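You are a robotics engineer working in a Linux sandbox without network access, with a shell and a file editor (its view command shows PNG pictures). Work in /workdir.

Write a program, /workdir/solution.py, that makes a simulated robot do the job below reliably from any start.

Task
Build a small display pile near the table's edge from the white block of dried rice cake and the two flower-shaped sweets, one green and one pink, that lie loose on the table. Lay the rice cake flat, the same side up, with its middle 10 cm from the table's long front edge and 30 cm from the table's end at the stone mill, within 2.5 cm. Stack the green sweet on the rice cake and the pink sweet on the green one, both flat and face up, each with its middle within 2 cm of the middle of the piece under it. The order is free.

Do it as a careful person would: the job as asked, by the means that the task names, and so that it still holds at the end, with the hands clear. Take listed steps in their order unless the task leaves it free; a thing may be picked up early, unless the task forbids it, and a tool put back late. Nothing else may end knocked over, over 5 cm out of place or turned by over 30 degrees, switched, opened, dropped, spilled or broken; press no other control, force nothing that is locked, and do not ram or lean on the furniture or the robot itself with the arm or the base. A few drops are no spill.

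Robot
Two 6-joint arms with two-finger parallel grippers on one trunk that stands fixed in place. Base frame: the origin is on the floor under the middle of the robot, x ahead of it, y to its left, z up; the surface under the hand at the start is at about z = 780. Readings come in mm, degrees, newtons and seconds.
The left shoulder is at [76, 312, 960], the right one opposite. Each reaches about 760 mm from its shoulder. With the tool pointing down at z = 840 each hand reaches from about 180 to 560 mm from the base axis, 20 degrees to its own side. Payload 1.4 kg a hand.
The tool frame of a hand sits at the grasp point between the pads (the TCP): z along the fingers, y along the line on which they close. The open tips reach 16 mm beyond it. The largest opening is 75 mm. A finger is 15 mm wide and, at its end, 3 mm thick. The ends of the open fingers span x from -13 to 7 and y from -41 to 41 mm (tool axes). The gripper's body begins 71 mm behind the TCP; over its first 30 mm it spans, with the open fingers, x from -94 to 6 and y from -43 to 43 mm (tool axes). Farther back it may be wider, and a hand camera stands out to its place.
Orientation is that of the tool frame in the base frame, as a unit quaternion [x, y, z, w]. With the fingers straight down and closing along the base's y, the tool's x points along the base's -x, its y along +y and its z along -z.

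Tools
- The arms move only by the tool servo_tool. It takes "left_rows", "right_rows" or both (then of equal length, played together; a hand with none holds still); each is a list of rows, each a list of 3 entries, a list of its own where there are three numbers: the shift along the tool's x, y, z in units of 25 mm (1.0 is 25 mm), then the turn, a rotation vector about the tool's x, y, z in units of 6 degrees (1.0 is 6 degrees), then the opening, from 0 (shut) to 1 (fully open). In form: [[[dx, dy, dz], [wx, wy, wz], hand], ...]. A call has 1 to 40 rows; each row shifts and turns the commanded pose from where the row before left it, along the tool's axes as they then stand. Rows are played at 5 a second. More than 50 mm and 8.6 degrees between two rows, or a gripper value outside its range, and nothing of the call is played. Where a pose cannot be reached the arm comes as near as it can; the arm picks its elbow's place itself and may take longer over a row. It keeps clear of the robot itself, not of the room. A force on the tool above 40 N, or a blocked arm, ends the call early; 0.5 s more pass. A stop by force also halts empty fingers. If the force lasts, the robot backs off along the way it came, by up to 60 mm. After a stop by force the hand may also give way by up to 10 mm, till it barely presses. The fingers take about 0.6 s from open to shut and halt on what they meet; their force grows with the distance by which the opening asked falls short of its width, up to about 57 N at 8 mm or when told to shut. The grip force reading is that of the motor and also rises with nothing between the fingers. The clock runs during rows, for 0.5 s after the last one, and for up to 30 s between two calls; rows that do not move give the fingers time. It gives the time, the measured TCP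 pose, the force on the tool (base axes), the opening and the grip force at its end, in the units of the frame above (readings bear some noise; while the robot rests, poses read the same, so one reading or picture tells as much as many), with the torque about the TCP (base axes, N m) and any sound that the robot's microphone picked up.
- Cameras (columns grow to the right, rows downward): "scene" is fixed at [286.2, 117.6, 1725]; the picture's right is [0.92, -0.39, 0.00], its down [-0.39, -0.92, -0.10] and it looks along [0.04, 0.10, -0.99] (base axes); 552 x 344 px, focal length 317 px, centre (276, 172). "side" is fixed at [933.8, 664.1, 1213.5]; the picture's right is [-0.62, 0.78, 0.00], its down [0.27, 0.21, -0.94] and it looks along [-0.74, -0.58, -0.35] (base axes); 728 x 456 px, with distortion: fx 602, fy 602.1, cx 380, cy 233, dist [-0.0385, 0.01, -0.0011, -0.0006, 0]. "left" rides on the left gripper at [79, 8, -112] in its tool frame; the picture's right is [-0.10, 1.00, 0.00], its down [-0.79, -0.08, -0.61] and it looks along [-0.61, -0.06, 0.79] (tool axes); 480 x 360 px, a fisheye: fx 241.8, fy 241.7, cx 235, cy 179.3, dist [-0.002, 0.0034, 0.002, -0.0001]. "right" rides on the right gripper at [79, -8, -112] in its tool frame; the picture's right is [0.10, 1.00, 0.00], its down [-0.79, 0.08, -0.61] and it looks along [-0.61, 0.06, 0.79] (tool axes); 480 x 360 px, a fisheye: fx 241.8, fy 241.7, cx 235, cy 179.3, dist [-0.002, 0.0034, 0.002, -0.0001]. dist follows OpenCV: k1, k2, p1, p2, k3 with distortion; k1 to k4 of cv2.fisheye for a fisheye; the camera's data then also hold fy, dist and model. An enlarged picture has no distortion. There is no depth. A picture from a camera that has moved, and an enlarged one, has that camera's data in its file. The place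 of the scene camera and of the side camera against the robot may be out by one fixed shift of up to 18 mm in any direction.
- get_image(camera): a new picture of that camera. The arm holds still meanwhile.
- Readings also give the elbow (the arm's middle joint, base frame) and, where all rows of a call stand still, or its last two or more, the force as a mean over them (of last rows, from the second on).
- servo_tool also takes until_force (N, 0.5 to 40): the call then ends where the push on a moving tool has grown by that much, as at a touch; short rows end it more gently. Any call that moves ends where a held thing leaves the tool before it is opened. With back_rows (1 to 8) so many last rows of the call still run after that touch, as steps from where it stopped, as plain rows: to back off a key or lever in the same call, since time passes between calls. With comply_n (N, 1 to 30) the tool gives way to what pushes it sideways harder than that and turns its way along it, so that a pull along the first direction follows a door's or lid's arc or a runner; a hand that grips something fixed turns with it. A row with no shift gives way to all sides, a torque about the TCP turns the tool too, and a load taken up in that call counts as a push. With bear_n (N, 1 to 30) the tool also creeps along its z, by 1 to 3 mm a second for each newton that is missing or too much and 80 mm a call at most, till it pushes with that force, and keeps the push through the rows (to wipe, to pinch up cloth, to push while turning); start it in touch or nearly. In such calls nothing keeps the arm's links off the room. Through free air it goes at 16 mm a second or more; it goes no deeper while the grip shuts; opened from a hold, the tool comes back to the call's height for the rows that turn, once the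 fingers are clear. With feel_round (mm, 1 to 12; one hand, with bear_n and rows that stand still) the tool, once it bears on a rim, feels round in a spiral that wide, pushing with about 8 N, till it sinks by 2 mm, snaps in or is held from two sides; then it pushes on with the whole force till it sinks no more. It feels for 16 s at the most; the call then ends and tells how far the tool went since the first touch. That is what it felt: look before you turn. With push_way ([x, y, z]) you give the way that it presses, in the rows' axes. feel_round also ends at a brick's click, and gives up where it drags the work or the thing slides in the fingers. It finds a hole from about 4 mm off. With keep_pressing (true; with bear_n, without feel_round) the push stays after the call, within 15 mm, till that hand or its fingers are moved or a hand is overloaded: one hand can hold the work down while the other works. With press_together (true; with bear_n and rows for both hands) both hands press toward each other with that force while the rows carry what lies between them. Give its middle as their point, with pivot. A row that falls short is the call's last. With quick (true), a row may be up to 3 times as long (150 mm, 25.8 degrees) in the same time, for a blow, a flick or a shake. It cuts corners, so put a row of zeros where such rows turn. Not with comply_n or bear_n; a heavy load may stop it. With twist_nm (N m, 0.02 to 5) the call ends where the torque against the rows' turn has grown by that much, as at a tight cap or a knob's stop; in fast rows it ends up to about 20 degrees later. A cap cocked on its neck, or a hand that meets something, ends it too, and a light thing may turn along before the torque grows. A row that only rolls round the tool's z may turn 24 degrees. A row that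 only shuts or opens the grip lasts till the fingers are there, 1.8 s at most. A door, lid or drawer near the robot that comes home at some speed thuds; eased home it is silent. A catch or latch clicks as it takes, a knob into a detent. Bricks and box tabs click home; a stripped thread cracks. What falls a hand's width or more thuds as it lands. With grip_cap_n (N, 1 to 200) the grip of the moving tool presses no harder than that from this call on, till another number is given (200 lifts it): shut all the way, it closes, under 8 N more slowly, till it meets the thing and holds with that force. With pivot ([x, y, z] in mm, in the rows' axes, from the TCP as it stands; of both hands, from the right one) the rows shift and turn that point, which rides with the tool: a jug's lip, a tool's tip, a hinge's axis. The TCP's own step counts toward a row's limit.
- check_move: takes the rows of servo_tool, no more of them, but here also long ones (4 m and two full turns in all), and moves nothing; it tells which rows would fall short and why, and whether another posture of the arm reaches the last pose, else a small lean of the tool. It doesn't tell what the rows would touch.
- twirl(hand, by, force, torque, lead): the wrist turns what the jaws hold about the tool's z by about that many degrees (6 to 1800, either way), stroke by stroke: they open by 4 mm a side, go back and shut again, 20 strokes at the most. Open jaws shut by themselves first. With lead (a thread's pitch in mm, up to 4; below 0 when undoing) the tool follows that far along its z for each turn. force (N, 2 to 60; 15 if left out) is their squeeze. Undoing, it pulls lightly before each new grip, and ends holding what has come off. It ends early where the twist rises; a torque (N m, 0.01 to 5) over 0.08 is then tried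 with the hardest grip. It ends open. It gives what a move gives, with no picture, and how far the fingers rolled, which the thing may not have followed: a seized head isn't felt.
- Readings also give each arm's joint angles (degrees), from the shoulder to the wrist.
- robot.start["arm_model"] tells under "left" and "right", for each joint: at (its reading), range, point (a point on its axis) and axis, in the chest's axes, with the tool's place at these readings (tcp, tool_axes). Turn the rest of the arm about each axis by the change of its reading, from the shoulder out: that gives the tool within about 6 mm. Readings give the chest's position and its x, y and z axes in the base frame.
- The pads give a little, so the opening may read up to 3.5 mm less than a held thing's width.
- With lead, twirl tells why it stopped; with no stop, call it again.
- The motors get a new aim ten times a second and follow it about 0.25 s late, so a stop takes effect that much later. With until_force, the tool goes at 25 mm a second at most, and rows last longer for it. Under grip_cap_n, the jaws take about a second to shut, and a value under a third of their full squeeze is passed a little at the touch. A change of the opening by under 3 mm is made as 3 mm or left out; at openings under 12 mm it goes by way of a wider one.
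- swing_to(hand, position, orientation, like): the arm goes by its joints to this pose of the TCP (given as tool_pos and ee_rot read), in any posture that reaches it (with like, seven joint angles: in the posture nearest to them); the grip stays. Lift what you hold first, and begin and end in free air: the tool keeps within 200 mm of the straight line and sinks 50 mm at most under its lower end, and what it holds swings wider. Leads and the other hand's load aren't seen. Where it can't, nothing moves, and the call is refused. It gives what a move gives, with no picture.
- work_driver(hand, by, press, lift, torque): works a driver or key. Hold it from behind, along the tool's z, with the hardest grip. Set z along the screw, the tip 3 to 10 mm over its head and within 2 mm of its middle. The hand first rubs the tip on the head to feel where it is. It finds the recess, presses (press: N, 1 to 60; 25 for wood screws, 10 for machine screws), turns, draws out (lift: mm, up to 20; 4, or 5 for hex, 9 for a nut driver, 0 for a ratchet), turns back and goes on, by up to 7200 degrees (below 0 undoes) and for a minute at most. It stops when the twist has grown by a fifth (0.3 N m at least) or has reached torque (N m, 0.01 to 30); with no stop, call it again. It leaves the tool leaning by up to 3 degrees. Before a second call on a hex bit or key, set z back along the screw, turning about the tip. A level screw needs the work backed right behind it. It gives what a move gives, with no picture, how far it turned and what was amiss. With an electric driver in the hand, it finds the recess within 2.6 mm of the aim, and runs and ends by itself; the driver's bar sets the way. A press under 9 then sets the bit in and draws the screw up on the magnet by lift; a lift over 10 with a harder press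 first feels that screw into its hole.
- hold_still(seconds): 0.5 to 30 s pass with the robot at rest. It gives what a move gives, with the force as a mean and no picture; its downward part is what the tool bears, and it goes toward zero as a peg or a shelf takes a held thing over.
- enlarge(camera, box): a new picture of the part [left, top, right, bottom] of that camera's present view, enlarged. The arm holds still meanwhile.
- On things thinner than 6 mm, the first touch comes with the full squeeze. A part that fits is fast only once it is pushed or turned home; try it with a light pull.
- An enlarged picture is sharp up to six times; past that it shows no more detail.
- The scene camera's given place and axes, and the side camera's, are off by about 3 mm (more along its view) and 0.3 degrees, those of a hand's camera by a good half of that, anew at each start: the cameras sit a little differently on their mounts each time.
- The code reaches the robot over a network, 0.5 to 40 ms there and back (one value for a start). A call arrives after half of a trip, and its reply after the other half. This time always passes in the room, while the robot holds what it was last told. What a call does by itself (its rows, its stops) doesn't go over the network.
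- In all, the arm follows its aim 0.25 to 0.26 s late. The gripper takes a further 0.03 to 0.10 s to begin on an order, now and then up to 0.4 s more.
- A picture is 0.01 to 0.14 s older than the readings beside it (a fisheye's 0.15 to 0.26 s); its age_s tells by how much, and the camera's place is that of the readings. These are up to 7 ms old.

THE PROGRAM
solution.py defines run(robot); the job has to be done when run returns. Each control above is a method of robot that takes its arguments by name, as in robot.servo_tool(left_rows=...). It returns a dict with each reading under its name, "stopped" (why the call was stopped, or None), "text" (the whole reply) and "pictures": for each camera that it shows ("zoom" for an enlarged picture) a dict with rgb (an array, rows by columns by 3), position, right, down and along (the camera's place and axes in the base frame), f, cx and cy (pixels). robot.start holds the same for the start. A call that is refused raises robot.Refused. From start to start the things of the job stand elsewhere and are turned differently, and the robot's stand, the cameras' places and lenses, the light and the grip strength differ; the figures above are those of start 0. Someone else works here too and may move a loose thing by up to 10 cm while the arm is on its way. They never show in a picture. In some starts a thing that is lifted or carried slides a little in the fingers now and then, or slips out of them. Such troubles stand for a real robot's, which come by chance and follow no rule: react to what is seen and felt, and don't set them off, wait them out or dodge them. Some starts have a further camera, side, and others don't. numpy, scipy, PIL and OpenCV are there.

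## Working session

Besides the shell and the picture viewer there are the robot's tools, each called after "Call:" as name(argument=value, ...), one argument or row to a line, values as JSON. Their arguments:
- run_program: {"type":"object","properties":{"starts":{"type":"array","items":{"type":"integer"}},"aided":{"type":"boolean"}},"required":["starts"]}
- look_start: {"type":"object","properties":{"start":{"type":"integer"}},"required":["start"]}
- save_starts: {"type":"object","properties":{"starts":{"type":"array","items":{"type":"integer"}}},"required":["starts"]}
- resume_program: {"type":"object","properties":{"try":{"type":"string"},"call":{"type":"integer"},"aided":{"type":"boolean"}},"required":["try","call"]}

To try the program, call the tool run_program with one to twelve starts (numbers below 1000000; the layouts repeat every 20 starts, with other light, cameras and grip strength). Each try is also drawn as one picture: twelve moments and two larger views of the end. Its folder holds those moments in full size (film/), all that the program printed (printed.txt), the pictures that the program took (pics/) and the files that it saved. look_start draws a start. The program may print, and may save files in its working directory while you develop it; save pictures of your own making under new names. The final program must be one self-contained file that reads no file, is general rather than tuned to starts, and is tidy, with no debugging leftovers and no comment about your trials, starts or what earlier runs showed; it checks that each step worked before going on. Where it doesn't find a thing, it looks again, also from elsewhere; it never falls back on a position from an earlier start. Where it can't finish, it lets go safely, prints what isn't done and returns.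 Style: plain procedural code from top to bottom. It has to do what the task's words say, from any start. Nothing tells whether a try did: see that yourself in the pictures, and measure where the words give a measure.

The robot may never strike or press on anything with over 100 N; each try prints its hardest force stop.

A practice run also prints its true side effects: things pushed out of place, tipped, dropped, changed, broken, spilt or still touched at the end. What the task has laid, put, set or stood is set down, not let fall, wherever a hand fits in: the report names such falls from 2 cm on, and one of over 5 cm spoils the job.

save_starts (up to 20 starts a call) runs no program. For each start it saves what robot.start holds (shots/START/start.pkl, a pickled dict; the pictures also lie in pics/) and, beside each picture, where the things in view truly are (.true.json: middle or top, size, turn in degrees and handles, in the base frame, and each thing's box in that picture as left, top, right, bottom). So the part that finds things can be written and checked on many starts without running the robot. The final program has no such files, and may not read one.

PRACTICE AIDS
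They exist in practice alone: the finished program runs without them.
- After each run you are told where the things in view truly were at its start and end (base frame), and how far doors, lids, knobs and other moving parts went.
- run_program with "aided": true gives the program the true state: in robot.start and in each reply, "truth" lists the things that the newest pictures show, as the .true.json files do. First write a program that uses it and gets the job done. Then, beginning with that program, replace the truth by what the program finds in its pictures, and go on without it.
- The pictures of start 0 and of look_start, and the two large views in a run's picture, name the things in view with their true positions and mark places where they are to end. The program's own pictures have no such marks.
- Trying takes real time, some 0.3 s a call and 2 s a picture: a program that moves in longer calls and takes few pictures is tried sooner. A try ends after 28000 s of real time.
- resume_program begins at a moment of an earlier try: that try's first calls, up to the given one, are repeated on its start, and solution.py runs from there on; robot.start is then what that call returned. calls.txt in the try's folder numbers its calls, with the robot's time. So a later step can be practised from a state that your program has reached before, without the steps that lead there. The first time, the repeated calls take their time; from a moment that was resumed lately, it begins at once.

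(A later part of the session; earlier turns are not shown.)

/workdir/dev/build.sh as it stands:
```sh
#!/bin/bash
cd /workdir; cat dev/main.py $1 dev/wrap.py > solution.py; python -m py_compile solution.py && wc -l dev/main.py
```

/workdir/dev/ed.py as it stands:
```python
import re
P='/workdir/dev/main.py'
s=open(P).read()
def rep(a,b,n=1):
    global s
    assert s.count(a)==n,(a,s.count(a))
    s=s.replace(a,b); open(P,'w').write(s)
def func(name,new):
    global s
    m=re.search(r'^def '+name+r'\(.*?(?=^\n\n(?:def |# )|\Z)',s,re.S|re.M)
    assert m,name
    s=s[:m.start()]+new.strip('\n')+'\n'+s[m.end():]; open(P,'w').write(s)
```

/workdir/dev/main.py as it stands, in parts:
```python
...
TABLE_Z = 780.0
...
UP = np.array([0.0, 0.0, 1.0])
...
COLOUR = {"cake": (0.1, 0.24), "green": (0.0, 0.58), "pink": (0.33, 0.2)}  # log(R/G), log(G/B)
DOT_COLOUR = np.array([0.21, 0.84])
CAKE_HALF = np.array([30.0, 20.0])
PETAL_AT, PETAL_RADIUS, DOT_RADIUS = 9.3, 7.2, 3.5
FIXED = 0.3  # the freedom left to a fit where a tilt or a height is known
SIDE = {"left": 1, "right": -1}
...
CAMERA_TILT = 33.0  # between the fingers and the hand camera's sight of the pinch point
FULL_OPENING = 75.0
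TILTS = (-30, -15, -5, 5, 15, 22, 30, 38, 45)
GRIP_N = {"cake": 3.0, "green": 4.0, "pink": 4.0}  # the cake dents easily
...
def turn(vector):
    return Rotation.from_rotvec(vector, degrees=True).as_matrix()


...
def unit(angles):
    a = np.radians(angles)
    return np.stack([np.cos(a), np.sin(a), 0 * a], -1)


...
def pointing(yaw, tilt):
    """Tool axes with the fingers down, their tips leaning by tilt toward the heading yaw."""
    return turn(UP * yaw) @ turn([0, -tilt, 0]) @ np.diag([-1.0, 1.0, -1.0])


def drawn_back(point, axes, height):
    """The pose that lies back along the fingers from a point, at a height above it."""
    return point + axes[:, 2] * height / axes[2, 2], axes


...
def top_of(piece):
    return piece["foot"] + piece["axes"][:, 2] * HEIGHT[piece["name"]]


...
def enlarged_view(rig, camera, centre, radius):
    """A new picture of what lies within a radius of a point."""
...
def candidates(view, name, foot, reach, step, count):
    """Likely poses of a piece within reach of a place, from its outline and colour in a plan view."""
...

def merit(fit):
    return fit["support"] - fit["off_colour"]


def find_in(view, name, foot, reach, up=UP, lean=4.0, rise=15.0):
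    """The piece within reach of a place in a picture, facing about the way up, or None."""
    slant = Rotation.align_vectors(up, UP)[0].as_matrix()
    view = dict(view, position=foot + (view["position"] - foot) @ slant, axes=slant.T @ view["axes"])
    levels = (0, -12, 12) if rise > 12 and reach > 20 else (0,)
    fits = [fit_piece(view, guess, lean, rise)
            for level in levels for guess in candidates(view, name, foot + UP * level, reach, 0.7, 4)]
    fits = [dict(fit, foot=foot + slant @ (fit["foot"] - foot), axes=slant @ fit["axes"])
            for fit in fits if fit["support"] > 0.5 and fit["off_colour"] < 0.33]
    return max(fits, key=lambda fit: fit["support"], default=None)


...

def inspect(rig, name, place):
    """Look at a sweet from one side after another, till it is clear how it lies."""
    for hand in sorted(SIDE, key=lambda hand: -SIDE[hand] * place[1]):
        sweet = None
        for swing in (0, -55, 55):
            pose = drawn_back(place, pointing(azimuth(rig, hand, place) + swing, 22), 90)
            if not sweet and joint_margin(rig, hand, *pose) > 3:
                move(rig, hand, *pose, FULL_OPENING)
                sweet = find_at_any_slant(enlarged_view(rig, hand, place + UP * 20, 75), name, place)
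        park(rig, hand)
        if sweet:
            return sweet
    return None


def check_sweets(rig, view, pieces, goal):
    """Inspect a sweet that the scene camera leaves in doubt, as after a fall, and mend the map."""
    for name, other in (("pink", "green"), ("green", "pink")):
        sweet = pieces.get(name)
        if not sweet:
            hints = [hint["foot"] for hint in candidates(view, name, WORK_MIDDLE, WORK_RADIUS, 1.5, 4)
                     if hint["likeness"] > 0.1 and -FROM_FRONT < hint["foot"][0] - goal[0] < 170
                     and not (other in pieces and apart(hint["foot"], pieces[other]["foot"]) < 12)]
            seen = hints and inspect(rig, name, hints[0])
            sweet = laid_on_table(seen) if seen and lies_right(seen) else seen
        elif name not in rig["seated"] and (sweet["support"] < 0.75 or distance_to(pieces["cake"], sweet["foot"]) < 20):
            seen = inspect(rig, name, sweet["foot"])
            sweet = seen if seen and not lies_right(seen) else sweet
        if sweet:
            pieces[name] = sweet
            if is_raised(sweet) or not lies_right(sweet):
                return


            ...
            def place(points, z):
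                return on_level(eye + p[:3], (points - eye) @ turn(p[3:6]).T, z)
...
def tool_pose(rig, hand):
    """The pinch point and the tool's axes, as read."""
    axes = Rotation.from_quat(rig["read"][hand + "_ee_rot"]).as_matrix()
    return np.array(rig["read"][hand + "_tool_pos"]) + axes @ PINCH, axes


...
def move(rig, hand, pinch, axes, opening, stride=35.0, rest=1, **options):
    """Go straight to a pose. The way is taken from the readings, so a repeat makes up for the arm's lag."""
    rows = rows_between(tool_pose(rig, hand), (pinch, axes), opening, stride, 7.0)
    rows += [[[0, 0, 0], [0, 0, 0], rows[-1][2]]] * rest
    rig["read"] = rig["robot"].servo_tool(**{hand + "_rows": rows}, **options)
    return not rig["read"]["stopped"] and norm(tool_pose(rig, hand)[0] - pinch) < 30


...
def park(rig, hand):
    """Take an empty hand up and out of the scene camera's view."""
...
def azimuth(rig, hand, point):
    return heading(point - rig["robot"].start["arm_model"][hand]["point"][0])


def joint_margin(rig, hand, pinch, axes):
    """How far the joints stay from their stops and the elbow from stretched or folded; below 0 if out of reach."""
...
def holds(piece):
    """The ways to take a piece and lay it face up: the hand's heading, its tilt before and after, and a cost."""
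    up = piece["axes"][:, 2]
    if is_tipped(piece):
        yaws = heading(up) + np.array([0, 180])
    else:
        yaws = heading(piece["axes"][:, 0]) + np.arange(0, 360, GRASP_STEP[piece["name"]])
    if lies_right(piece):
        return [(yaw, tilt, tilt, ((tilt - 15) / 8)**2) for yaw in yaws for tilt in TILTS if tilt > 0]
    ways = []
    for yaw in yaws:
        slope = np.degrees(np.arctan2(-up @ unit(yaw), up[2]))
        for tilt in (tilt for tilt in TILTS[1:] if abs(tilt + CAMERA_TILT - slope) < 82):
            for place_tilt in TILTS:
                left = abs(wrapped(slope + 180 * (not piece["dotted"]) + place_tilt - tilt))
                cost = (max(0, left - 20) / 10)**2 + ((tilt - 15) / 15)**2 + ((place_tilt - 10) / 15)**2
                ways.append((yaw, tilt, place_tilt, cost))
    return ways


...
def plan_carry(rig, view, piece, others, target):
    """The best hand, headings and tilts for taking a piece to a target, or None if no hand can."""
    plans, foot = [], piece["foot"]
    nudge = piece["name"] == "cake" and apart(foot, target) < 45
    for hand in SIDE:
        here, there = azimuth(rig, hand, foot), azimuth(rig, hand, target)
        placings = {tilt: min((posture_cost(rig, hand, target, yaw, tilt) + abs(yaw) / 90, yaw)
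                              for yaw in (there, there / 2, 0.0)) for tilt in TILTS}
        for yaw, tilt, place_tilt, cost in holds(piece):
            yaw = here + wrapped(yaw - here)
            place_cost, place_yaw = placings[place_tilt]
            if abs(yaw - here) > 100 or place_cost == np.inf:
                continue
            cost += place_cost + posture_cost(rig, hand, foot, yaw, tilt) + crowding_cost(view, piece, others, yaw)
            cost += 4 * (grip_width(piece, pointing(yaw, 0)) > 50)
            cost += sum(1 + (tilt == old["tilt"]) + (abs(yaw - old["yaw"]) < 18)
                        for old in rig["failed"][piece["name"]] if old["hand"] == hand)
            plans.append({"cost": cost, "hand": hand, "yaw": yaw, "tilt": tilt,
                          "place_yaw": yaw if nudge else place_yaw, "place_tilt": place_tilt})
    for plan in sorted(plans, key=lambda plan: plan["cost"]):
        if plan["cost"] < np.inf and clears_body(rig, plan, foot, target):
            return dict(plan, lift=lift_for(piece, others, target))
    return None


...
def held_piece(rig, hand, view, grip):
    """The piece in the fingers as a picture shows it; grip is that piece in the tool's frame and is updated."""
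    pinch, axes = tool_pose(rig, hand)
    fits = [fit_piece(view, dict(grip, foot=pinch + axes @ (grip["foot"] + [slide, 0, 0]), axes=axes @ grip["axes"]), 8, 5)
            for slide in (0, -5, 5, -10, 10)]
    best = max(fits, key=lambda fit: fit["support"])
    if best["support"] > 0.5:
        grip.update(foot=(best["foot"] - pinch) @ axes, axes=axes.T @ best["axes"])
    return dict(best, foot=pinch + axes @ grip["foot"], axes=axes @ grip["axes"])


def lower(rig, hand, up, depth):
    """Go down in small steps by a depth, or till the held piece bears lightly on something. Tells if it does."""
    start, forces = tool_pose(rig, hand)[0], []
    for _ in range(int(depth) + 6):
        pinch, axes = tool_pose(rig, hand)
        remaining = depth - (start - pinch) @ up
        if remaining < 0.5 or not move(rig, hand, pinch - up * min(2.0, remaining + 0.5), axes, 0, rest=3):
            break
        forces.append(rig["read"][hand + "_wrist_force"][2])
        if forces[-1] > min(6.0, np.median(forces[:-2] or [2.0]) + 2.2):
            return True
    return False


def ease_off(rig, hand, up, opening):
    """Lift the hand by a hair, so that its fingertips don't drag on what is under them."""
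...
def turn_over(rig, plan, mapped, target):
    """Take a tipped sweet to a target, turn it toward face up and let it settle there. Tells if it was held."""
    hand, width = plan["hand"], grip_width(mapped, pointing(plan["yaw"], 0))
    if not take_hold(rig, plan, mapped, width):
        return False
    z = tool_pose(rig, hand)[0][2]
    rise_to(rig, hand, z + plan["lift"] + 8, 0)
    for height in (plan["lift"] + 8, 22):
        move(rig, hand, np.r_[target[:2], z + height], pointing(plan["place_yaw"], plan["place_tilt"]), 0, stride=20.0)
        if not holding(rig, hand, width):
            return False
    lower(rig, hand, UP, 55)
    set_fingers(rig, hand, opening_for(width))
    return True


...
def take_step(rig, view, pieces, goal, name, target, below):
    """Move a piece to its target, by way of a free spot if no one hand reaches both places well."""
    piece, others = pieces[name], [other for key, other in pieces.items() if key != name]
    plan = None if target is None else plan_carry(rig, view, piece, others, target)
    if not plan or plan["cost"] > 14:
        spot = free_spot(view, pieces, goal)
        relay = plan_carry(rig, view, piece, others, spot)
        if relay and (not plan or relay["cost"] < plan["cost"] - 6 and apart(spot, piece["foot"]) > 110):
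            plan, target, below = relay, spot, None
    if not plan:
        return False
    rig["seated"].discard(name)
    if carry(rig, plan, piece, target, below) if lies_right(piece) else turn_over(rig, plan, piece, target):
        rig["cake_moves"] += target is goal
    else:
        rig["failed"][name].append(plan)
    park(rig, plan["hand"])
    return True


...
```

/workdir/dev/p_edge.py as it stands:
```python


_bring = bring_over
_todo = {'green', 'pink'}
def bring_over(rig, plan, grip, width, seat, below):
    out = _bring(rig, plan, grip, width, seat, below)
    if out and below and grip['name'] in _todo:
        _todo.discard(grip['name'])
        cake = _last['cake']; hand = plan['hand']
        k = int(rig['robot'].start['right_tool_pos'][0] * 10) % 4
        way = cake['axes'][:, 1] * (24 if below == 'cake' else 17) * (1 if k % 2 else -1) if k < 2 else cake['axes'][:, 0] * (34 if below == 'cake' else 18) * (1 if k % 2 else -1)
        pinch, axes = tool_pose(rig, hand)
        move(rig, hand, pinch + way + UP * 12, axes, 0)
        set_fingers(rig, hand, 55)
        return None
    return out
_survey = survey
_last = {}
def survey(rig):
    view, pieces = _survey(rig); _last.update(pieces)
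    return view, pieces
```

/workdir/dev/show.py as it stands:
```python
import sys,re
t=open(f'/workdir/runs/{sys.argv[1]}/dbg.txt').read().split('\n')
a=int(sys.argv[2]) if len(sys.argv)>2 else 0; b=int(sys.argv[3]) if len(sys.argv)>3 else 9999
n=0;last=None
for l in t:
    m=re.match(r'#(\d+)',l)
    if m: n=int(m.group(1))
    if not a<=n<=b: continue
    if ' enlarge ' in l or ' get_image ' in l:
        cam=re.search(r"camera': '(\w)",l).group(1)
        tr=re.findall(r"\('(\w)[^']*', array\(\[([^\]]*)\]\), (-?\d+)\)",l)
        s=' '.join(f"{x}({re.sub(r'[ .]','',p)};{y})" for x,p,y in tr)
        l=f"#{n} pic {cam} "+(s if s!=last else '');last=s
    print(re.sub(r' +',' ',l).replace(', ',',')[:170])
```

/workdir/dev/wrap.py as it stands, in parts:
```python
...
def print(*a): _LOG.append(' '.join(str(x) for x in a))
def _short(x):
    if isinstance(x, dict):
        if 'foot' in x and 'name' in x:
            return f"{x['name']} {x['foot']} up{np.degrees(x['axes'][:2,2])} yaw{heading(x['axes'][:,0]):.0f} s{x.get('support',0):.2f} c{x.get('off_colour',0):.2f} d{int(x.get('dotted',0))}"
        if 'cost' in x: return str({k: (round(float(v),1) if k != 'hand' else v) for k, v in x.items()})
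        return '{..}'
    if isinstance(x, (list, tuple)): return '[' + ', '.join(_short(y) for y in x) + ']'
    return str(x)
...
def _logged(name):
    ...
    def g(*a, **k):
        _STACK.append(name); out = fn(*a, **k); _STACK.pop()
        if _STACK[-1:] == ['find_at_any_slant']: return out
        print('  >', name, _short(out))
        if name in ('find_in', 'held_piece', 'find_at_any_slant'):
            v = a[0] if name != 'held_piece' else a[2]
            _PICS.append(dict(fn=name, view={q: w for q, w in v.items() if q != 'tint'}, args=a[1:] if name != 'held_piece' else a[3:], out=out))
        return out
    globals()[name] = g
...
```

```bash
cd /workdir && python dev/show.py 018_start61 216 236 | cut -c1-130 | grep -v check_move;  python dev/show.py 018_start61 276 300 | cut -c1-130 | grep -v check_move; grep -h "plan_carry {" runs/00[78]*/dbg.txt runs/017*/dbg.txt | grep -o "'tilt': [0-9]*" | sort | uniq -c
```

```text
#216 pic l d(369,-173,787;12) p(444,-26,786;14) p(343,-20,786;-137)
 > find_in green [432. -24.7 793.5] up[1.1 5.8] yaw84 s0.57 c0.09 d0
#217 t266.4 l rows4 [429.2 -21. 805.5] F[3.4,-4.5,-2.8] w54.0 g0.1 j[35,35,0,114,-14,69,-14] 
#218 pic l 
 > find_in green [433.9 -22. 793.8] up[1. 5.7] yaw85 s0.60 c0.09 d0
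#219 t267.8 l rows4 [430.3 -12.4 811.3] F[2.7,-2.1,-1.9] w54.0 g0.1 j[34,33,0,115,-14,69,-14] 
#220 pic l 
 > find_in green [433.6 -21.4 795. ] up[1. 5.6] yaw13 s0.61 c0.09 d0
#221 t268.9 l rows2 [428.9 -10.2 812.2] F[2.6,-1.7,-1.4] w54.0 g0.1 j[34,33,0,116,-14,69,-14] 
#222 pic l 
 > find_in green [433.4 -21.4 795.1] up[0.9 5.6] yaw13 s0.60 c0.09 d0
 > reach_round green [433.4 -21.4 795.1] up[0.9 5.6] yaw13 s0.60 c0.09 d0
#223 t273.9 l rows6 [428.3 -9.4 812.4] F[1.1,-1.1,-1.4] w0.0 g10.1 j[34,32,0,116,-14,69,-14] 
#224 t276.0 l rows6 [428.2 -9.5 812.3] F[1.1,-1.0,-2.3] w53.4 g0.1 j[34,32,0,116,-14,69,-14] 
 > turn_over False
#225 t277.1 l rows3 [426. -8.3 848.9] F[-0.2,0.4,-2.6] w53.4 g0.0 j[34,27,0,114,-7,69,-14] 
#226 t278.6 l rows5 [354.8 50.9 942.7] F[3.0,-2.1,1.2] w53.4 g0.1 j[40,-6,0,131,5,89,0] 
#227 t282.1 l rows15 [ 272.9 518.7 1001.6] F[-4.6,-4.0,-3.8] w75.0 g0.1 j[-46,17,0,80,83,90,0] 
#228 pic s d(369,-173,787;12) p(449,-32,786;26) p(343,-20,786;-137)
#229 pic s 
 > find_in cake [ 374.5 -164.2 780. ] up[-0.1 0.1] yaw12 s0.71 c0.00 d0
#230 pic s 
 > find_in pink [349.9 -10.3 780. ] up[-0. -0.] yaw7 s0.91 c0.04 d1
#231 pic s 
 > find_in green [454.1 -23.6 780. ] up[-0.1 0. ] yaw27 s0.81 c0.06 d0
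#232 pic s 
 > find_in None
#233 pic s 
 > find_in None
#234 pic s 
 > find_in None
#235 pic s 
 > find_in None
#236 pic s 
 > find_in None
#276 t342.9 r rows4 [402. -69.2 956.2] F[1.0,-1.4,-1.8] w75.0 g0.2 j[34,21,0,85,53,90,0] 
#277 t346.0 r rows13 [ 277.7 -517.4 1005.5] F[-4.4,5.4,-2.9] w75.0 g0.2 j[-45,17,0,79,83,89,0] 
 > inspect green [456.6 -28.9 780.4] up[ 1. -2.] yaw26 s0.79 c0.08 d0
 > next_step [green,None,None]
 > free_spot [404.7 45. 780. ]
 > plan_carry {'cost': 129.2,'hand': 'left','yaw': -82.1,'tilt': 45.0,'place_yaw': 0.0,'place_tilt': -5.0,'lift': 18.6}
#281 t351.4 l rows15 [343.1 67.7 919.5] F[-1.6,1.7,-0.2] w54.0 g0.1 j[39,-4,0,132,9,89,0] 
#282 t353.5 l rows8 [445.2 55.2 874.1] F[-3.1,0.0,0.6] w54.0 g0.1 j[23,27,0,102,22,53,-50] 
#283 pic l d(369,-173,787;12) p(458,-32,786;27) p(343,-20,786;-137)
 > find_in green [454.4 -39.9 798.2] up[1.4 5.9] yaw28 s0.73 c0.08 d0
#284 t355.6 l rows6 [451.3 4.3 854.9] F[-3.8,2.7,0.6] w54.0 g0.1 j[27,34,0,99,12,51,-39] 
#285 pic l 
 > find_in green [451.6 -40.3 795.9] up[1.6 6.1] yaw27 s0.73 c0.08 d0
#286 t357.2 l rows5 [449.9 -31.6 832.5] F[-5.0,2.1,0.7] w54.0 g0.1 j[31,39,0,97,7,52,-36] 
#287 pic l 
 > find_in green [453. -40.4 794.8] up[1.6 6.1] yaw25 s0.70 c0.08 d0
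#288 t358.9 l rows5 [452.1 -31. 810.8] F[-1.1,0.2,0.4] w54.0 g0.1 j[31,43,0,96,6,51,-37] 
#289 pic l 
 > find_in green [453.1 -37.8 792.9] up[1.5 6.1] yaw98 s0.62 c0.08 d0
 > reach_round green [453.1 -37.8 792.9] up[1.5 6.1] yaw98 s0.62 c0.08 d0
#290 t362.3 l rows6 [453.4 -31.3 811.1] F[-2.2,0.1,1.1] w30.2 g7.6 j[31,43,0,96,5,51,-38] 
#291 t363.4 l rows3 [450.1 -29.3 823.9] F[0.5,-0.8,-2.4] w30.2 g8.0 j[31,41,0,95,10,51,-38] 
#292 t364.3 l rows2 [451.7 -29.9 839. ] F[-0.7,-0.2,-1.4] w30.2 g7.0 j[31,40,0,94,12,51,-38] 
#293 t367.9 l rows15 [407.8 42.9 854.1] F[-10.5,6.5,-0.2] w30.2 g7.0 j[32,53,0,57,73,87,32] 
#294 t368.8 l rows2 [407.6 44. 839.9] F[0.2,1.1,0.9] w30.2 g7.2 j[32,54,0,58,71,87,32] 
#295 t370.2 l rows4 [407.1 44.3 837.8] F[-0.4,-0.6,1.7] w30.2 g7.4 j[32,54,0,59,71,87,32] 
#296 t371.5 l rows4 [406.4 44.6 835.5] F[-0.1,-0.1,0.9] w30.2 g7.0 j[32,54,0,60,70,87,32] 
#297 t372.8 l rows4 [406.7 44. 833.9] F[0.7,-1.2,0.4] w30.2 g7.4 j[32,54,0,60,70,87,32] 
#298 t374.1 l rows4 [406.1 44.4 832.1] F[-0.1,0.2,1.2] w30.2 g7.2 j[32,54,0,60,70,87,32] 
#299 t375.4 l rows4 [406.7 44.3 831.6] F[-1.0,0.2,1.7] w30.2 g7.4 j[32,54,0,60,69,87,32] 
#300 t376.7 l rows4 [406.8 44.2 829.6] F[0.4,0.5,1.1] w30.2 g7.2 j[32,54,0,60,69,87,32] 
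     67 'tilt': 15
     30 'tilt': 22
     20 'tilt': 30
```

View /workdir/start0/pics/000_side.png

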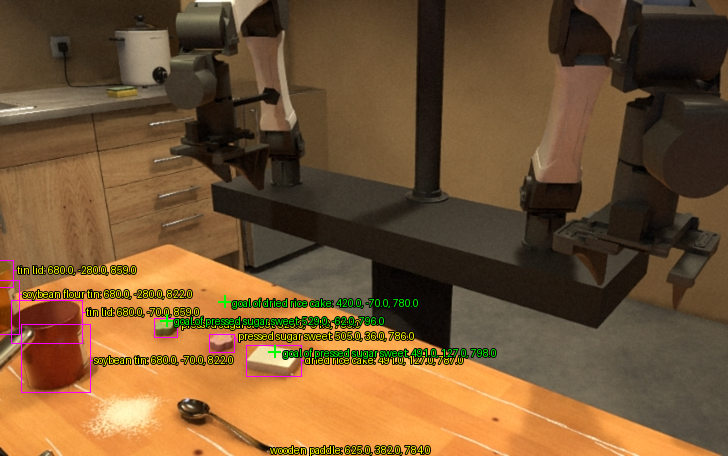

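```bash
cd /workdir && cat > dev/t20.py <<'E'
import glob,re,numpy as np
np.set_printoptions(suppress=True,precision=1,linewidth=220)
W=[];show=[]
for f in glob.glob('/workdir/runs/01[78]_start*/dbg.txt'):
    seq=[]
    for l in open(f):
        m=re.match(r'#\d+ t\S+ \w rows(\d+) \[([^\]]*)\] F\[([^\]]*)\]',l)
        if m:
            seq=(seq if m.group(1)=='4' else [])+[(float(m.group(2).split()[2]),float(m.group(3).split(',')[2]))]
        elif '> lower' in l and len(seq)>3:
            z,F=np.array(seq).T; w=z[:-3]-z[3:]
            i=np.argmax(w<1.3) if (w<1.3).any() else None
            if i is not None: show.append((f.split('/')[3],l.split()[-1],'stall at',i+3,'of',len(z)-1,'left',round(z[i+3]-z[-1],1),'F',F[i+3],F[-1]))
            W.append(w[z[3:]>z[-1]+4].min() if (z[3:]>z[-1]+4).any() else 9); seq=[]
        elif not l.startswith('  >'): seq=[]
print(len(W),np.sort(W)[:20])
for s in show: print(*s)
E
python dev/t20.py
```

```text
58 [-1.1  0.5  0.6  0.8  1.   1.1  1.4  1.7  1.8  2.   2.6  2.8  2.8  2.9  3.3  3.4  3.6  3.7  3.7  3.7]
017_start256 True stall at 13 of 13 left 0.0 F 3.3 3.3
017_start256 False stall at 3 of 5 left 4.7 F 1.9 1.6
017_start476 True stall at 13 of 14 left 0.2 F 2.6 4.2
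017_start476 False stall at 3 of 4 left 0.5 F 0.3 1.8
018_start436 True stall at 18 of 18 left 0.0 F 3.9 3.9
017_start18 True stall at 12 of 14 left 0.1 F 3.3 4.2
017_start696 True stall at 13 of 14 left 0.2 F 1.9 4.3
018_start218 True stall at 3 of 20 left 24.2 F 0.4 3.4
018_start249 True stall at 15 of 17 left 0.1 F 3.8 4.7
017_start28 True stall at 19 of 20 left 1.0 F 3.1 3.5
018_start61 True stall at 11 of 12 left 0.5 F 2.7 4.5
018_start61 True stall at 8 of 9 left 0.4 F 3.1 4.5
018_start61 True stall at 6 of 14 left 5.4 F 3.5 6.1
018_start61 True stall at 6 of 12 left 4.6 F 4.0 5.1
018_start61 True stall at 19 of 20 left 0.8 F 3.6 4.1
018_start61 True stall at 7 of 11 left 2.9 F 4.2 5.3
018_start61 True stall at 6 of 15 left 6.0 F 3.6 6.4
018_start61 True stall at 12 of 12 left 0.0 F 4.6 4.6
018_start61 True stall at 6 of 7 left 0.6 F 3.8 5.1
018_start61 True stall at 13 of 13 left 0.0 F 5.1 5.1
018_start61 True stall at 6 of 16 left 6.7 F 3.5 6.4
018_start61 True stall at 13 of 13 left 0.0 F 4.2 4.2
018_start61 True stall at 6 of 7 left 0.5 F 3.5 4.0
018_start62 True stall at 19 of 20 left 0.3 F 3.6 4.8
```

```bash
cd /workdir/dev && python - <<'E'
from ed import *
func('lower','''
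def lower(rig, hand, up, depth):
    """Go down in small steps by a depth, or till the held piece bears lightly on something. Tells if it does."""
    start, sunk, forces = tool_pose(rig, hand)[0], [0.0], []
    while sunk[-1] < depth - 0.5 and len(sunk) < depth + 7:
        pinch, axes = tool_pose(rig, hand)
        if not move(rig, hand, pinch - up * min(2.0, depth - sunk[-1] + 0.5), axes, 0, rest=3):
            break
        sunk.append((start - tool_pose(rig, hand)[0]) @ up)
        forces.append(rig["read"][hand + "_wrist_force"][2])
        stalled = len(sunk) > 4 and sunk[-1] - sunk[-4] < 1.3
        if forces[-1] > (2.5 if stalled else min(6.0, np.median(forces[:-2] or [2.0]) + 2.2)):
            return True
    return False
''')
rep('''    lower(rig, hand, UP, 55)
''','''    lower(rig, hand, UP, 55)
    ease_off(rig, hand, UP, 0)
''')
rep('''TILTS = (-30, -15, -5, 5, 15, 22, 30, 38, 45)''','''TILTS = (-38, -25, -15, -5, 5, 15, 22, 30, 38, 45)''')
rep('''for tilt in (tilt for tilt in TILTS[1:] if abs(tilt + CAMERA_TILT - slope) < 82):''','''for tilt in (tilt for tilt in TILTS if tilt > -20 and abs(tilt + CAMERA_TILT - slope) < 84):''')
rep('''for yaw in (there, there / 2, 0.0)) for tilt''','''for yaw in (there, there / 2, 0.0, there + 90)) for tilt''')
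rep('''DOT_COLOUR = np.array([0.21, 0.84])
''','''DOT_COLOUR = np.array([0.21, 0.84])
WOOD_GLOW = np.float32([0.3, 0.25, 0.0])  # what the table's light adds to the tint of an upright side
''')
rep('''axes=slant.T @ view["axes"])
''','''axes=slant.T @ view["axes"],
                tint=view["tint"] - WOOD_GLOW * np.float32(1 - up[2]))
''')
func('find_at_any_slant','''
def fits_at_any_slant(view, name, place):
    """The poses that fit a sweet near a place in a hand's picture, however it lies."""
    middle = top_of(candidates(view, name, place + UP * 8, 55, 0.7, 1)[0]) - UP * 3
    sight = (view["position"] - middle) / norm(view["position"] - middle)
    ups = [UP] + [turn(unit(way) * slope) @ UP for slope in (38, 65, 90) for way in range(0, 360, 30)]
    fits = [find_in(view, name, middle - up * 6, 22, up, 8.0) for up in ups if up @ sight > 0.35]
    return [fit for fit in fits if fit and fit["support"] > 0.58]
''')
func('inspect','''
def inspect(rig, name, place):
    """Look at a sweet from one side after another, till it is clear how it lies. Gives the best fit, or None."""
    fits = []
    for hand in sorted(SIDE, key=lambda hand: -SIDE[hand] * place[1]):
        for swing in (0, -55, 55):
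            pose = drawn_back(place, pointing(azimuth(rig, hand, place) + swing, 22), 90)
            if joint_margin(rig, hand, *pose) > 3:
                move(rig, hand, *pose, FULL_OPENING)
                fits += fits_at_any_slant(enlarged_view(rig, hand, place + UP * 20, 80), name, place)
            if fits and best_fit(fits)["support"] > 0.7:
                park(rig, hand)
                return best_fit(fits)
        park(rig, hand)
    return best_fit(fits)
''')
rep('''def merit(fit):''','''def best_fit(fits):
    return max(fits, key=lambda fit: fit["support"], default=None)


def merit(fit):''')
rep('''    fits = [dict(fit, foot=foot + slant @ (fit["foot"] - foot), axes=slant @ fit["axes"])
            for fit in fits if fit["support"] > 0.5 and fit["off_colour"] < 0.33]
    return max(fits, key=lambda fit: fit["support"], default=None)
''','''    return best_fit(dict(fit, foot=foot + slant @ (fit["foot"] - foot), axes=slant @ fit["axes"])
                    for fit in fits if fit["support"] > 0.5 and fit["off_colour"] < 0.33)
''')
rep('''    best = max(fits, key=lambda fit: fit["support"])
''','''    best = best_fit(fits)
''')
rep('''            seen = hints and inspect(rig, name, hints[0])
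''','''            hints += [plan["ended_at"] for plan in rig["failed"][name][-1:]]
            seen = hints and inspect(rig, name, hints[0])
''')
rep('''        rig["failed"][name].append(plan)
''','''        rig["failed"][name].append(dict(plan, ended_at=np.r_[tool_pose(rig, plan["hand"])[0][:2], TABLE_Z]))
''')
E
cd .. && sed -i 's/find_at_any_slant/fits_at_any_slant/g' dev/wrap.py && python - <<'E'
s=open('/workdir/dev/wrap.py').read()
s=s.replace("        print('  >', name, _short(out))\n        if name in","        keep = out\n        if name == 'fits_at_any_slant': out = best_fit(out)\n        print('  >', name, _short(out))\n        if name in")
s=s.replace("out=out))\n        return out","out=out))\n        return keep")
open('/workdir/dev/wrap.py','w').write(s)
E
grep -n "keep" dev/wrap.py; dev/build.sh dev/p_edge.py
```

```text
36:        keep = out
42:        return keep
930 dev/main.py
```

Call:
run_program(
  starts=[218,249,436,61,63],
  aided=true,
)

```text
start 218: the program ran to its end; ended at 558 s after 438 calls; force stops 0; side effects: none; picture: runs/019_start218/film.png
truly, at the start (base frame, mm): dried rice cake middle [386.0, 186.0, 787.0], turned -26.0 degrees; table front strip top [410.0, 330.0, 780.0], turned -90.0 degrees; pressed sugar sweet middle [426.0, 95.0, 786.0], turned 137.0 degrees; pressed sugar sweet middle [301.0, 87.0, 786.0], turned -114.0 degrees; wooden paddle middle [575.0, 332.0, 784.0], turned -86.0 degrees; teaspoon middle [565.0, 130.0, 787.0], turned -84.0 degrees; tin lid middle [630.0, -120.0, 859.0], turned -98.0 degrees; soybean tin middle [630.0, -120.0, 822.0], turned -98.0 degrees; kitchen timer dial middle [660.0, 240.0, 828.0], turned to 0.0 degrees (shut 0.0, open 355.0); kitchen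 timer middle [660.0, 240.0, 797.0], turned -90.0 degrees; tin lid middle [655.0, 410.0, 859.0], turned -98.0 degrees; matcha tin middle [655.0, 410.0, 822.0], turned -98.0 degrees; tin lid middle [630.0, -330.0, 859.0], turned -98.0 degrees; soybean flour tin middle [630.0, -330.0, 822.0], turned -98.0 degrees; kitchen scale tare button middle [632.0, 511.0, 799.0], slid to -0.0 (shut 0.0, open 2.0)
truly, at the end (base frame, mm): dried rice cake middle [374.0, -110.0, 787.0], turned -54.0 degrees; table front strip top [410.0, 330.0, 780.0], turned -90.0 degrees; pressed sugar sweet middle [373.0, -109.0, 801.0], turned 159.0 degrees; pressed sugar sweet middle [373.0, -111.0, 814.0], turned -126.0 degrees; kitchen scale tare button middle [632.0, 511.0, 799.0], slid to -0.0 (shut 0.0, open 2.0); tin lid middle [655.0, 410.0, 859.0], turned -98.0 degrees; tin lid middle [630.0, -330.0, 859.0], turned -98.0 degrees; wooden paddle middle [575.0, 332.0, 784.0], turned -86.0 degrees; matcha tin middle [655.0, 410.0, 822.0], turned -98.0 degrees
truly, parts that move: kitchen timer dial turns from 0 (shut) to 355 (open) degrees: 0 at the start, 0 to 0 on the way, 0 at the end; kitchen scale tare button slides from 0 (shut) to 2 (open) mm: -0 at the start, -0 to -0 on the way, -0 at the end; induction plate heat dial turns from 210 (shut) to 0 (open) degrees: 210 at the start, 210 to 210 on the way, 210 at the end
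634 lines; The pile is built.

start 249: the program ran to its end; ended at 449 s after 395 calls; force stops 0; side effects: none; picture: runs/019_start249/film.png
truly, at the start (base frame, mm): dried rice cake middle [391.0, 187.0, 787.0], turned 42.0 degrees; table front strip top [460.0, 330.0, 780.0], turned -90.0 degrees; pressed sugar sweet middle [550.0, 99.0, 786.0], turned -120.0 degrees; pressed sugar sweet middle [366.0, 88.0, 786.0], turned 117.0 degrees; teaspoon middle [615.0, 130.0, 787.0], turned -84.0 degrees; wooden paddle middle [625.0, 332.0, 784.0], turned -86.0 degrees; tin lid middle [680.0, -120.0, 859.0], turned -98.0 degrees; soybean tin middle [680.0, -120.0, 822.0], turned -98.0 degrees; kitchen timer dial middle [710.0, 240.0, 828.0], turned to 0.0 degrees (shut 0.0, open 355.0); kitchen timer middle [710.0, 240.0, 797.0], turned -90.0 degrees; tin lid middle [705.0, 410.0, 859.0], turned -98.0 degrees; tin lid middle [680.0, -330.0, 859.0], turned -98.0 degrees; matcha tin middle [705.0, 410.0, 822.0], turned -98.0 degrees
truly, at the end (base frame, mm): dried rice cake middle [423.0, -119.0, 787.0], turned -50.0 degrees; table front strip top [460.0, 330.0, 780.0], turned -90.0 degrees; pressed sugar sweet middle [422.0, -117.0, 801.0], turned -169.0 degrees; pressed sugar sweet middle [424.0, -115.0, 814.0], turned 84.0 degrees
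truly, parts that move: kitchen timer dial turns from 0 (shut) to 355 (open) degrees: 0 at the start, 0 to 0 on the way, 0 at the end; induction plate heat dial turns from 210 (shut) to 0 (open) degrees: 210 at the start, 210 to 210 on the way, 210 at the end; kitchen scale tare button slides from 0 (shut) to 2 (open) mm: -0 at the start, -0 to -0 on the way, -0 at the end
593 lines; The pile is built.

start 436: the program ran to its end; ended at 363 s after 253 calls; force stops 0; side effects: sweet tipped; picture: runs/019_start436/film.png
truly, at the start (base frame, mm): dried rice cake middle [403.0, 211.0, 787.0], turned 133.0 degrees; table front strip top [460.0, 330.0, 780.0], turned -90.0 degrees; pressed sugar sweet middle [472.0, 80.0, 786.0], turned 56.0 degrees; pressed sugar sweet middle [415.0, 99.0, 786.0], turned -119.0 degrees; wooden paddle middle [625.0, 332.0, 784.0], turned -86.0 degrees; teaspoon middle [615.0, 130.0, 787.0], turned -84.0 degrees; kitchen timer dial middle [710.0, 240.0, 828.0], turned to 0.0 degrees (shut 0.0, open 355.0); kitchen timer middle [710.0, 240.0, 797.0], turned -90.0 degrees; tin lid middle [705.0, 410.0, 859.0], turned -98.0 degrees; matcha tin middle [705.0, 410.0, 822.0], turned -98.0 degrees; tin lid middle [680.0, -120.0, 859.0], turned -98.0 degrees
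truly, at the end (base frame, mm): dried rice cake middle [423.0, -116.0, 787.0], turned 132.0 degrees; table front strip top [460.0, 330.0, 780.0], turned -90.0 degrees; pressed sugar sweet middle [451.0, -162.0, 795.0], turned 40.0 degrees; pressed sugar sweet middle [415.0, 99.0, 786.0], turned -119.0 degrees; kitchen scale tare button middle [682.0, 510.0, 799.0], slid to -0.0 (shut 0.0, open 2.0)
truly, parts that move: kitchen timer dial turns from 0 (shut) to 355 (open) degrees: 0 at the start, 0 to 0 on the way, 0 at the end; kitchen scale tare button slides from 0 (shut) to 2 (open) mm: -0 at the start, -0 to -0 on the way, -0 at the end; induction plate heat dial turns from 210 (shut) to 0 (open) degrees: 210 at the start, 210 to 210 on the way, 210 at the end
394 lines; The pile isn't finished: no hand reaches the green piece

start 61: the program ran to its end; ended at 1380 s after 1018 calls; force stops 0; side effects: sweet tipped; picture: runs/019_start61/film.png
truly, at the start (base frame, mm): dried rice cake middle [337.0, 60.0, 787.0], turned 106.0 degrees; table front strip top [410.0, 280.0, 780.0], turned -90.0 degrees; pressed sugar sweet middle [474.0, -27.0, 786.0], turned -83.0 degrees; pressed sugar sweet middle [343.0, -20.0, 786.0], turned -137.0 degrees; teaspoon middle [565.0, 80.0, 787.0], turned -84.0 degrees; tin lid middle [630.0, -170.0, 859.0], turned -98.0 degrees; soybean tin middle [630.0, -170.0, 822.0], turned -98.0 degrees; wooden paddle middle [575.0, 282.0, 784.0], turned -86.0 degrees; tin lid middle [630.0, -380.0, 859.0], turned -98.0 degrees; soybean flour tin middle [630.0, -380.0, 822.0], turned -98.0 degrees; kitchen timer dial middle [660.0, 190.0, 828.0], turned to 0.0 degrees (shut 0.0, open 355.0); kitchen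 timer middle [660.0, 190.0, 797.0], turned -90.0 degrees; induction plate heat dial middle [739.0, 40.0, 817.0], turned to 210.0 degrees (shut 210.0, open 0.0); tin lid middle [655.0, 360.0, 859.0], turned -98.0 degrees; matcha tin middle [655.0, 360.0, 822.0], turned -98.0 degrees
truly, at the end (base frame, mm): dried rice cake middle [368.0, -172.0, 787.0], turned 11.0 degrees; table front strip top [410.0, 280.0, 780.0], turned -90.0 degrees; pressed sugar sweet middle [369.0, -172.0, 801.0], turned 49.0 degrees; pressed sugar sweet middle [368.0, 10.0, 795.0], turned 133.0 degrees; tin lid middle [630.0, -380.0, 859.0], turned -98.0 degrees; kitchen scale tare button middle [632.0, 460.0, 799.0], slid to -0.0 (shut 0.0, open 2.0); soybean flour tin middle [630.0, -380.0, 822.0], turned -98.0 degrees; tin lid middle [655.0, 360.0, 859.0], turned -98.0 degrees
truly, parts that move: kitchen timer dial turns from 0 (shut) to 355 (open) degrees: 0 at the start, 0 to 0 on the way, 0 at the end; induction plate heat dial turns from 210 (shut) to 0 (open) degrees: 210 at the start, 210 to 210 on the way, 210 at the end; kitchen scale tare button slides from 0 (shut) to 2 (open) mm: -0 at the start, -0 to -0 on the way, -0 at the end
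1505 lines; The pile isn't finished: the pieces didn't stay where they were put

start 63: the program ran to its end; ended at 717 s after 566 calls; force stops 0; side effects: none; picture: runs/019_start63/film.png
truly, at the start (base frame, mm): dried rice cake middle [521.0, 207.0, 787.0], turned -140.0 degrees; table front strip top [460.0, 380.0, 780.0], turned -90.0 degrees; pressed sugar sweet middle [552.0, 53.0, 786.0], turned -15.0 degrees; pressed sugar sweet middle [340.0, 149.0, 786.0], turned -179.0 degrees; tin lid middle [680.0, -70.0, 859.0], turned -98.0 degrees; teaspoon middle [615.0, 180.0, 787.0], turned -84.0 degrees; soybean tin middle [680.0, -70.0, 822.0], turned -98.0 degrees
truly, at the end (base frame, mm): dried rice cake middle [422.0, -67.0, 787.0], turned 135.0 degrees; table front strip top [460.0, 380.0, 780.0], turned -90.0 degrees; pressed sugar sweet middle [422.0, -65.0, 801.0], turned 16.0 degrees; pressed sugar sweet middle [419.0, -65.0, 814.0], turned -155.0 degrees; wooden paddle middle [625.0, 382.0, 784.0], turned -86.0 degrees
truly, parts that move: kitchen timer dial turns from 0 (shut) to 355 (open) degrees: 0 at the start, 0 to 0 on the way, 0 at the end; induction plate heat dial turns from 210 (shut) to 0 (open) degrees: 210 at the start, 210 to 210 on the way, 210 at the end
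836 lines; The pile is built.
```

```bash
cd /workdir && python dev/score.py 019 | cut -c1-1500; grep -h "> inspect\|> plan_carry\|> free_spot" runs/019_start436/dbg.txt | tail -5;  grep -h "> inspect\|> plan_carry\|> free_spot\|> turn_over" runs/019_start61/dbg.txt | sed -E 's/ +/ /g' | cut -c1-150 | sed -n '4,60p'
```

```text
61 cake:r15 green:r22!B! [I up[_0.__-2.2]s0.80] green*:l45>-38T [I up[-37.4_-42.6]s0.76] green*:l5>45T [I up[_0.4_-2.3]s0.77] green*:l45>-38T! [I up[_0.8_-2.7]s0.78] green*:l45>-38!RT! [I up[_0.4_-1.1]s0.76] green*:l45>-38T! [I up[_0.__-1.5]s0.79] green*:l45>-38T! [I up[_0.2_-1.6]s0.78] green*:l45>-38T! [I up[_0.1_-2.2]s0.80] green*:l45>-38T [I up[-37.1_-42.9]s0.80] green*:l5>45T [I up[0.3_6._]s0.81] green*:l45>-38T! [I up[0.__5.8]s0.81] green*:l45>-38T! [I up[0.3_5.7]s0.82] green*:l45>-38T! [I up[-0.4__6._]s0.81] green*:l45>-38T [I up[-37.4_-42.6]s0.81] green*:r15>45T [I up[_0.4_-2.2]s0.78] green*:l45>-38T [I up[37.__43.3]s0.84] green*:l5>45T green:r15 pink:r15!B! [I up[_0._-2.]s0.82] pink*:l45>-38T [I up[41.1_39.7]s0.74] pink*:l5>45!RT! [I up[41.5_39.1]s0.73] pink*:l5>45!RT! [I up[41.3_39.4]s0.74] pink*:l5>45!RT! {'stopped in row 6 (left hand): the held thing left '}
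63 cake:l22 green:l30!B! [I up[_21.1_-22.4]s0.88] green*:r5>15T green:r15 pink:r22!B! [I up[-0.___0.1]s0.84] pink*:l45>-38!RT! [I up[_0.1_-0.3]s0.84] pink*:r45>-38T! [I up[-0.2__0.4]s0.82] pink*:l45>-38T [I up[-38.5_-42.4]s0.71] pink*:l38>-15T green*:r15 cake:l22!B! cake:r15 green:r15 pink:l22 None {'stopped in row 2 (left hand): the held thing left '}
218 EBH cake:l22 cake:l22 green:l22!B! [I up[-44.9_-35.5]s0.81] green*:r30>-25T green:r15 pink:r15!B! [I up[2.2_2._]s0.82] pink*:l45>-38T [I up[39.7_41.2]s0.70] pink*:l5>45T pink:l22 None 
249 EBH cake:l30 green:l30!B! [I up[-18.3__24.2]s0.82] green*:l22>5T green:r15 pink:r15!B! [I up[-28.6__20.6]s0.87] pink*:l30>5T pink:r22 None 
436 EBH cake:l30 cake:r15!B! cake:l30 green:l30!B! [I up[-36.9__43._]s0.70] green*:r5>45!RT! [I up[_36.__-44.5]s0.67] green* [I up[_36.1_-44.5]s0.68] green* [I up[_35.3_-45.1]s0.70] green* {'stopped in row 2 (right hand): the held thing left'}
  > free_spot [383.9   0.  780. ]
  > plan_carry None
  > inspect green [ 451.7 -157.4  803.4] up[ 35.3 -45.1] yaw37 s0.70 c0.09 d1
  > free_spot [383.9   0.  780. ]
  > plan_carry None
 > free_spot [404.7 45. 780. ]
 > plan_carry {'cost': 77.0, 'hand': 'left', 'yaw': -66.8, 'tilt': 45.0, 'place_yaw': 53.5, 'place_tilt': -38.0, 'lift': 39.5}
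 > turn_over True
 > inspect green [395.8 41.1 816.7] up[-37.4 -42.6] yaw33 s0.76 c0.21 d0
 > free_spot [434.7 -30. 780. ]
 > plan_carry {'cost': 25.0, 'hand': 'left', 'yaw': 48.7, 'tilt': 5.0, 'place_yaw': -20.7, 'place_tilt': 45.0, 'lift': 30.3}
 > turn_over True
 > inspect green [433.5 -21.5 779.7] up[ 0.4 -2.3] yaw12 s0.77 c0.07 d0
 > free_spot [389.7 60. 780. ]
 > plan_carry {'cost': 75.9, 'hand': 'left', 'yaw': -60.1, 'tilt': 45.0, 'place_yaw': 53.9, 'place_tilt': -38.0, 'lift': 31.0}
 > turn_over False
 > inspect green [439.9 -30.4 780.6] up[ 0.8 -2.7] yaw6 s0.78 c0.07 d0
 > free_spot [404.7 45. 780. ]
 > plan_carry {'cost': 77.1, 'hand': 'left', 'yaw': -29.7, 'tilt': 45.0, 'place_yaw': 53.5, 'place_tilt': -38.0, 'lift': 18.4}
 > turn_over False
 > inspect green [438.7 -31.3 780.6] up[ 0.4 -1.1] yaw5 s0.76 c0.07 d0
 > free_spot [404.7 45. 780. ]
 > plan_carry {'cost': 82.2, 'hand': 'left', 'yaw': -67.1, 'tilt': 45.0, 'place_yaw': 53.5, 'place_tilt': -38.0, 'lift': 18.4}
 > turn_over False
 > inspect green [441.8 -44. 780.3] up[ 0. -1.5] yaw30 s0.79 c0.07 d0
 > free_spot [404.7 45. 780. ]
 > plan_carry {'cost': 84.5, 'hand': 'left', 'yaw': -6.1, 'tilt': 45.0, 'place_yaw': 53.5, 'place_tilt': -38.0, 'lift': 18.8}
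 > turn_over False
 > inspect green [455. -44.1 780.2] up[ 0.2 -1.6] yaw30 s0.78 c0.07 d0
 > free_spot [404.7 45. 780. ]
 > plan_carry {'cost': 86.3, 'hand': 'left', 'yaw': -42.0, 'tilt': 45.0, 'place_yaw': 53.5, 'place_tilt': -38.0, 'lift': 18.9}
 > turn_over False
 > inspect green [467.8 -54.6 779.8] up[ 0.1 -2.2] yaw49 s0.80 c0.07 d0
 > free_spot [404.7 45. 780. ]
 > plan_carry {'cost': 86.3, 'hand': 'left', 'yaw': -95.5, 'tilt': 45.0, 'place_yaw': 53.5, 'place_tilt': -38.0, 'lift': 19.4}
 > turn_over True
 > inspect green [378.1 53.2 814.7] up[-37.1 -42.9] yaw105 s0.80 c0.26 d0
 > free_spot [434.7 0. 780. ]
 > plan_carry {'cost': 29.8, 'hand': 'left', 'yaw': 49.2, 'tilt': 5.0, 'place_yaw': -19.3, 'place_tilt': 45.0, 'lift': 30.2}
 > turn_over True
 > inspect green [432.3 -9.8 787.5] up[0.3 6. ] yaw17 s0.81 c0.08 d0
 > free_spot [389.7 60. 780. ]
 > plan_carry {'cost': 88.1, 'hand': 'left', 'yaw': 17.5, 'tilt': 45.0, 'place_yaw': 53.9, 'place_tilt': -38.0, 'lift': 22.9}
 > turn_over False
 > inspect green [442.8 -2.7 787.2] up[0. 5.8] yaw20 s0.81 c0.08 d0
 > free_spot [389.7 60. 780. ]
 > plan_carry {'cost': 91.3, 'hand': 'left', 'yaw': 19.7, 'tilt': 45.0, 'place_yaw': 53.9, 'place_tilt': -38.0, 'lift': 18.3}
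 > turn_over False
 > inspect green [467.5 -2.3 788.3] up[0.3 5.7] yaw43 s0.82 c0.09 d0
 > free_spot [404.7 45. 780. ]
 > plan_carry {'cost': 94.6, 'hand': 'left', 'yaw': 7.0, 'tilt': 45.0, 'place_yaw': 53.5, 'place_tilt': -38.0, 'lift': 18.2}
 > turn_over False
 > inspect green [482.4 3.9 786.6] up[-0.4 6. ] yaw47 s0.81 c0.09 d0
 > free_spot [404.7 45. 780. ]
 > plan_carry {'cost': 100.4, 'hand': 'left', 'yaw': 11.1, 'tilt': 45.0, 'place_yaw': 53.5, 'place_tilt': -38.0, 'lift': 18.5}
 > turn_over True
 > inspect green [387.8 48.7 818.8] up[-37.4 -42.6] yaw53 s0.81 c0.20 d0
 > free_spot [434.7 -15. 780. ]
 > plan_carry {'cost': 30.1, 'hand': 'right', 'yaw': 48.7, 'tilt': 15.0, 'place_yaw': 18.6, 'place_tilt': 45.0, 'lift': 30.3}
 > turn_over True
 > inspect green [425.8 -14.8 780.5] up[ 0.4 -2.2] yaw55 s0.78 c0.07 d0
 > free_spot [389.7 60. 780. ]
```

```bash
cd /workdir && python - <<'E'
import re
L=open('runs/019_start61/dbg.txt').read().split('\n')
n=0;out=[]
for l in L:
    m=re.match(r'#(\d+)',l)
    if m: n=int(m.group(1))
    if 'plan_carry' in l or 'turn_over' in l or 'fits_at' in l: out.append((n,re.sub(' +',' ',l)[:110]))
for o in out[2:14]: print(*o)
E
python dev/show.py 019_start61 222 242 | cut -c1-120 | grep -v check_move
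```

```text
90  > fits_at_any_slant green [ 296.6 -182.7 778.7] up[ 0. -2.2] yaw5 s0.80 c0.06 d0
93  > plan_carry {'cost': 77.0, 'hand': 'left', 'yaw': -66.8, 'tilt': 45.0, 'place_yaw': 53.5, 'place_tilt': -38.
132  > turn_over True
147  > fits_at_any_slant green [395.8 41.1 816.7] up[-37.4 -42.6] yaw33 s0.76 c0.21 d0
155  > plan_carry {'cost': 25.0, 'hand': 'left', 'yaw': 48.7, 'tilt': 5.0, 'place_yaw': -20.7, 'place_tilt': 45.0,
194  > turn_over True
209  > fits_at_any_slant green [433.5 -21.5 779.7] up[ 0.4 -2.3] yaw12 s0.77 c0.07 d0
212  > plan_carry {'cost': 75.9, 'hand': 'left', 'yaw': -60.1, 'tilt': 45.0, 'place_yaw': 53.9, 'place_tilt': -38.
227  > turn_over False
241  > fits_at_any_slant green [439.9 -30.4 780.6] up[ 0.8 -2.7] yaw6 s0.78 c0.07 d0
244  > plan_carry {'cost': 77.1, 'hand': 'left', 'yaw': -29.7, 'tilt': 45.0, 'place_yaw': 53.5, 'place_tilt': -38.
251  > turn_over False
#222 t293.7 l rows4 [420.4 -19.2 805.5] F[3.6,-3.3,-2.0] w52.6 g0.1 j[36,34,0,116,-16,68,-15] 
#223 pic l d(368,-172,787;11) p(434,-25,786;13) p(343,-20,786;-137)
 > find_in green [424. -21.2 794.1] up[1.1 5.8] yaw84 s0.59 c0.09 d0
#224 t294.9 l rows3 [419.2 -12.4 811.9] F[2.4,-2.1,-2.6] w52.6 g0.0 j[35,32,0,117,-15,69,-14] 
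#225 pic l 
 > find_in green [424.5 -21.9 794.7] up[1.1 5.7] yaw83 s0.61 c0.09 d0
 > reach_round green [424.5 -21.9 794.7] up[1.1 5.7] yaw83 s0.61 c0.09 d0
#226 t299.7 l rows6 [417.9 -9.2 810.7] F[1.9,-1.1,-2.4] w0.0 g45.1 j[35,32,0,118,-15,68,-14] 
#227 t301.8 l rows6 [417.6 -8.9 810.5] F[0.1,0.1,-2.0] w53.4 g0.1 j[35,32,0,118,-15,68,-14] 
 > turn_over False
#228 t303.1 l rows4 [417.1 -8.9 848.8] F[0.4,-1.0,-2.6] w53.4 g0.1 j[35,26,0,116,-7,68,-14] 
#229 t304.7 l rows5 [343.5 51.2 941.5] F[3.0,-1.0,1.0] w53.4 g0.0 j[41,-8,0,133,4,90,0] 
#230 t308.2 l rows15 [ 277.6 517.6 1005.4] F[-2.9,-5.2,-3.2] w75.0 g0.1 j[-45,18,0,78,84,91,0] 
#231 pic s d(368,-172,787;11) p(440,-34,786;6) p(343,-20,786;-137)
#232 pic s 
 > find_in cake [ 373.7 -163.5 780. ] up[-0.1 0.1] yaw11 s0.70 c0.00 d0
#233 pic s 
 > find_in pink [349.9 -10.3 780. ] up[-0. -0.] yaw7 s0.91 c0.04 d1
#234 pic s 
 > find_in green [445.1 -25.5 780. ] up[-0.1 0. ] yaw78 s0.81 c0.07 d0
#235 pic s 
 > find_in None
#236 pic s 
 > find_in None
#237 pic s 
 > find_in None
#238 pic s 
 > find_in None
#239 pic s 
 > find_in None
#240 t314.8 r rows16 [414.8 -55.5 880.9] F[-5.1,-3.7,-1.0] w75.0 g0.1 j[34,28,0,93,38,90,0] 
#241 pic r 
 > fits_at_any_slant green [439.9 -30.4 780.6] up[ 0.8 -2.7] yaw6 s0.78 c0.07 d0
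#242 t322.3 r rows4 [388.5 -71. 957.4] F[-0.5,-1.2,-1.6] w75.0 g0.1 j[35,18,0,88,52,90,0] 
```

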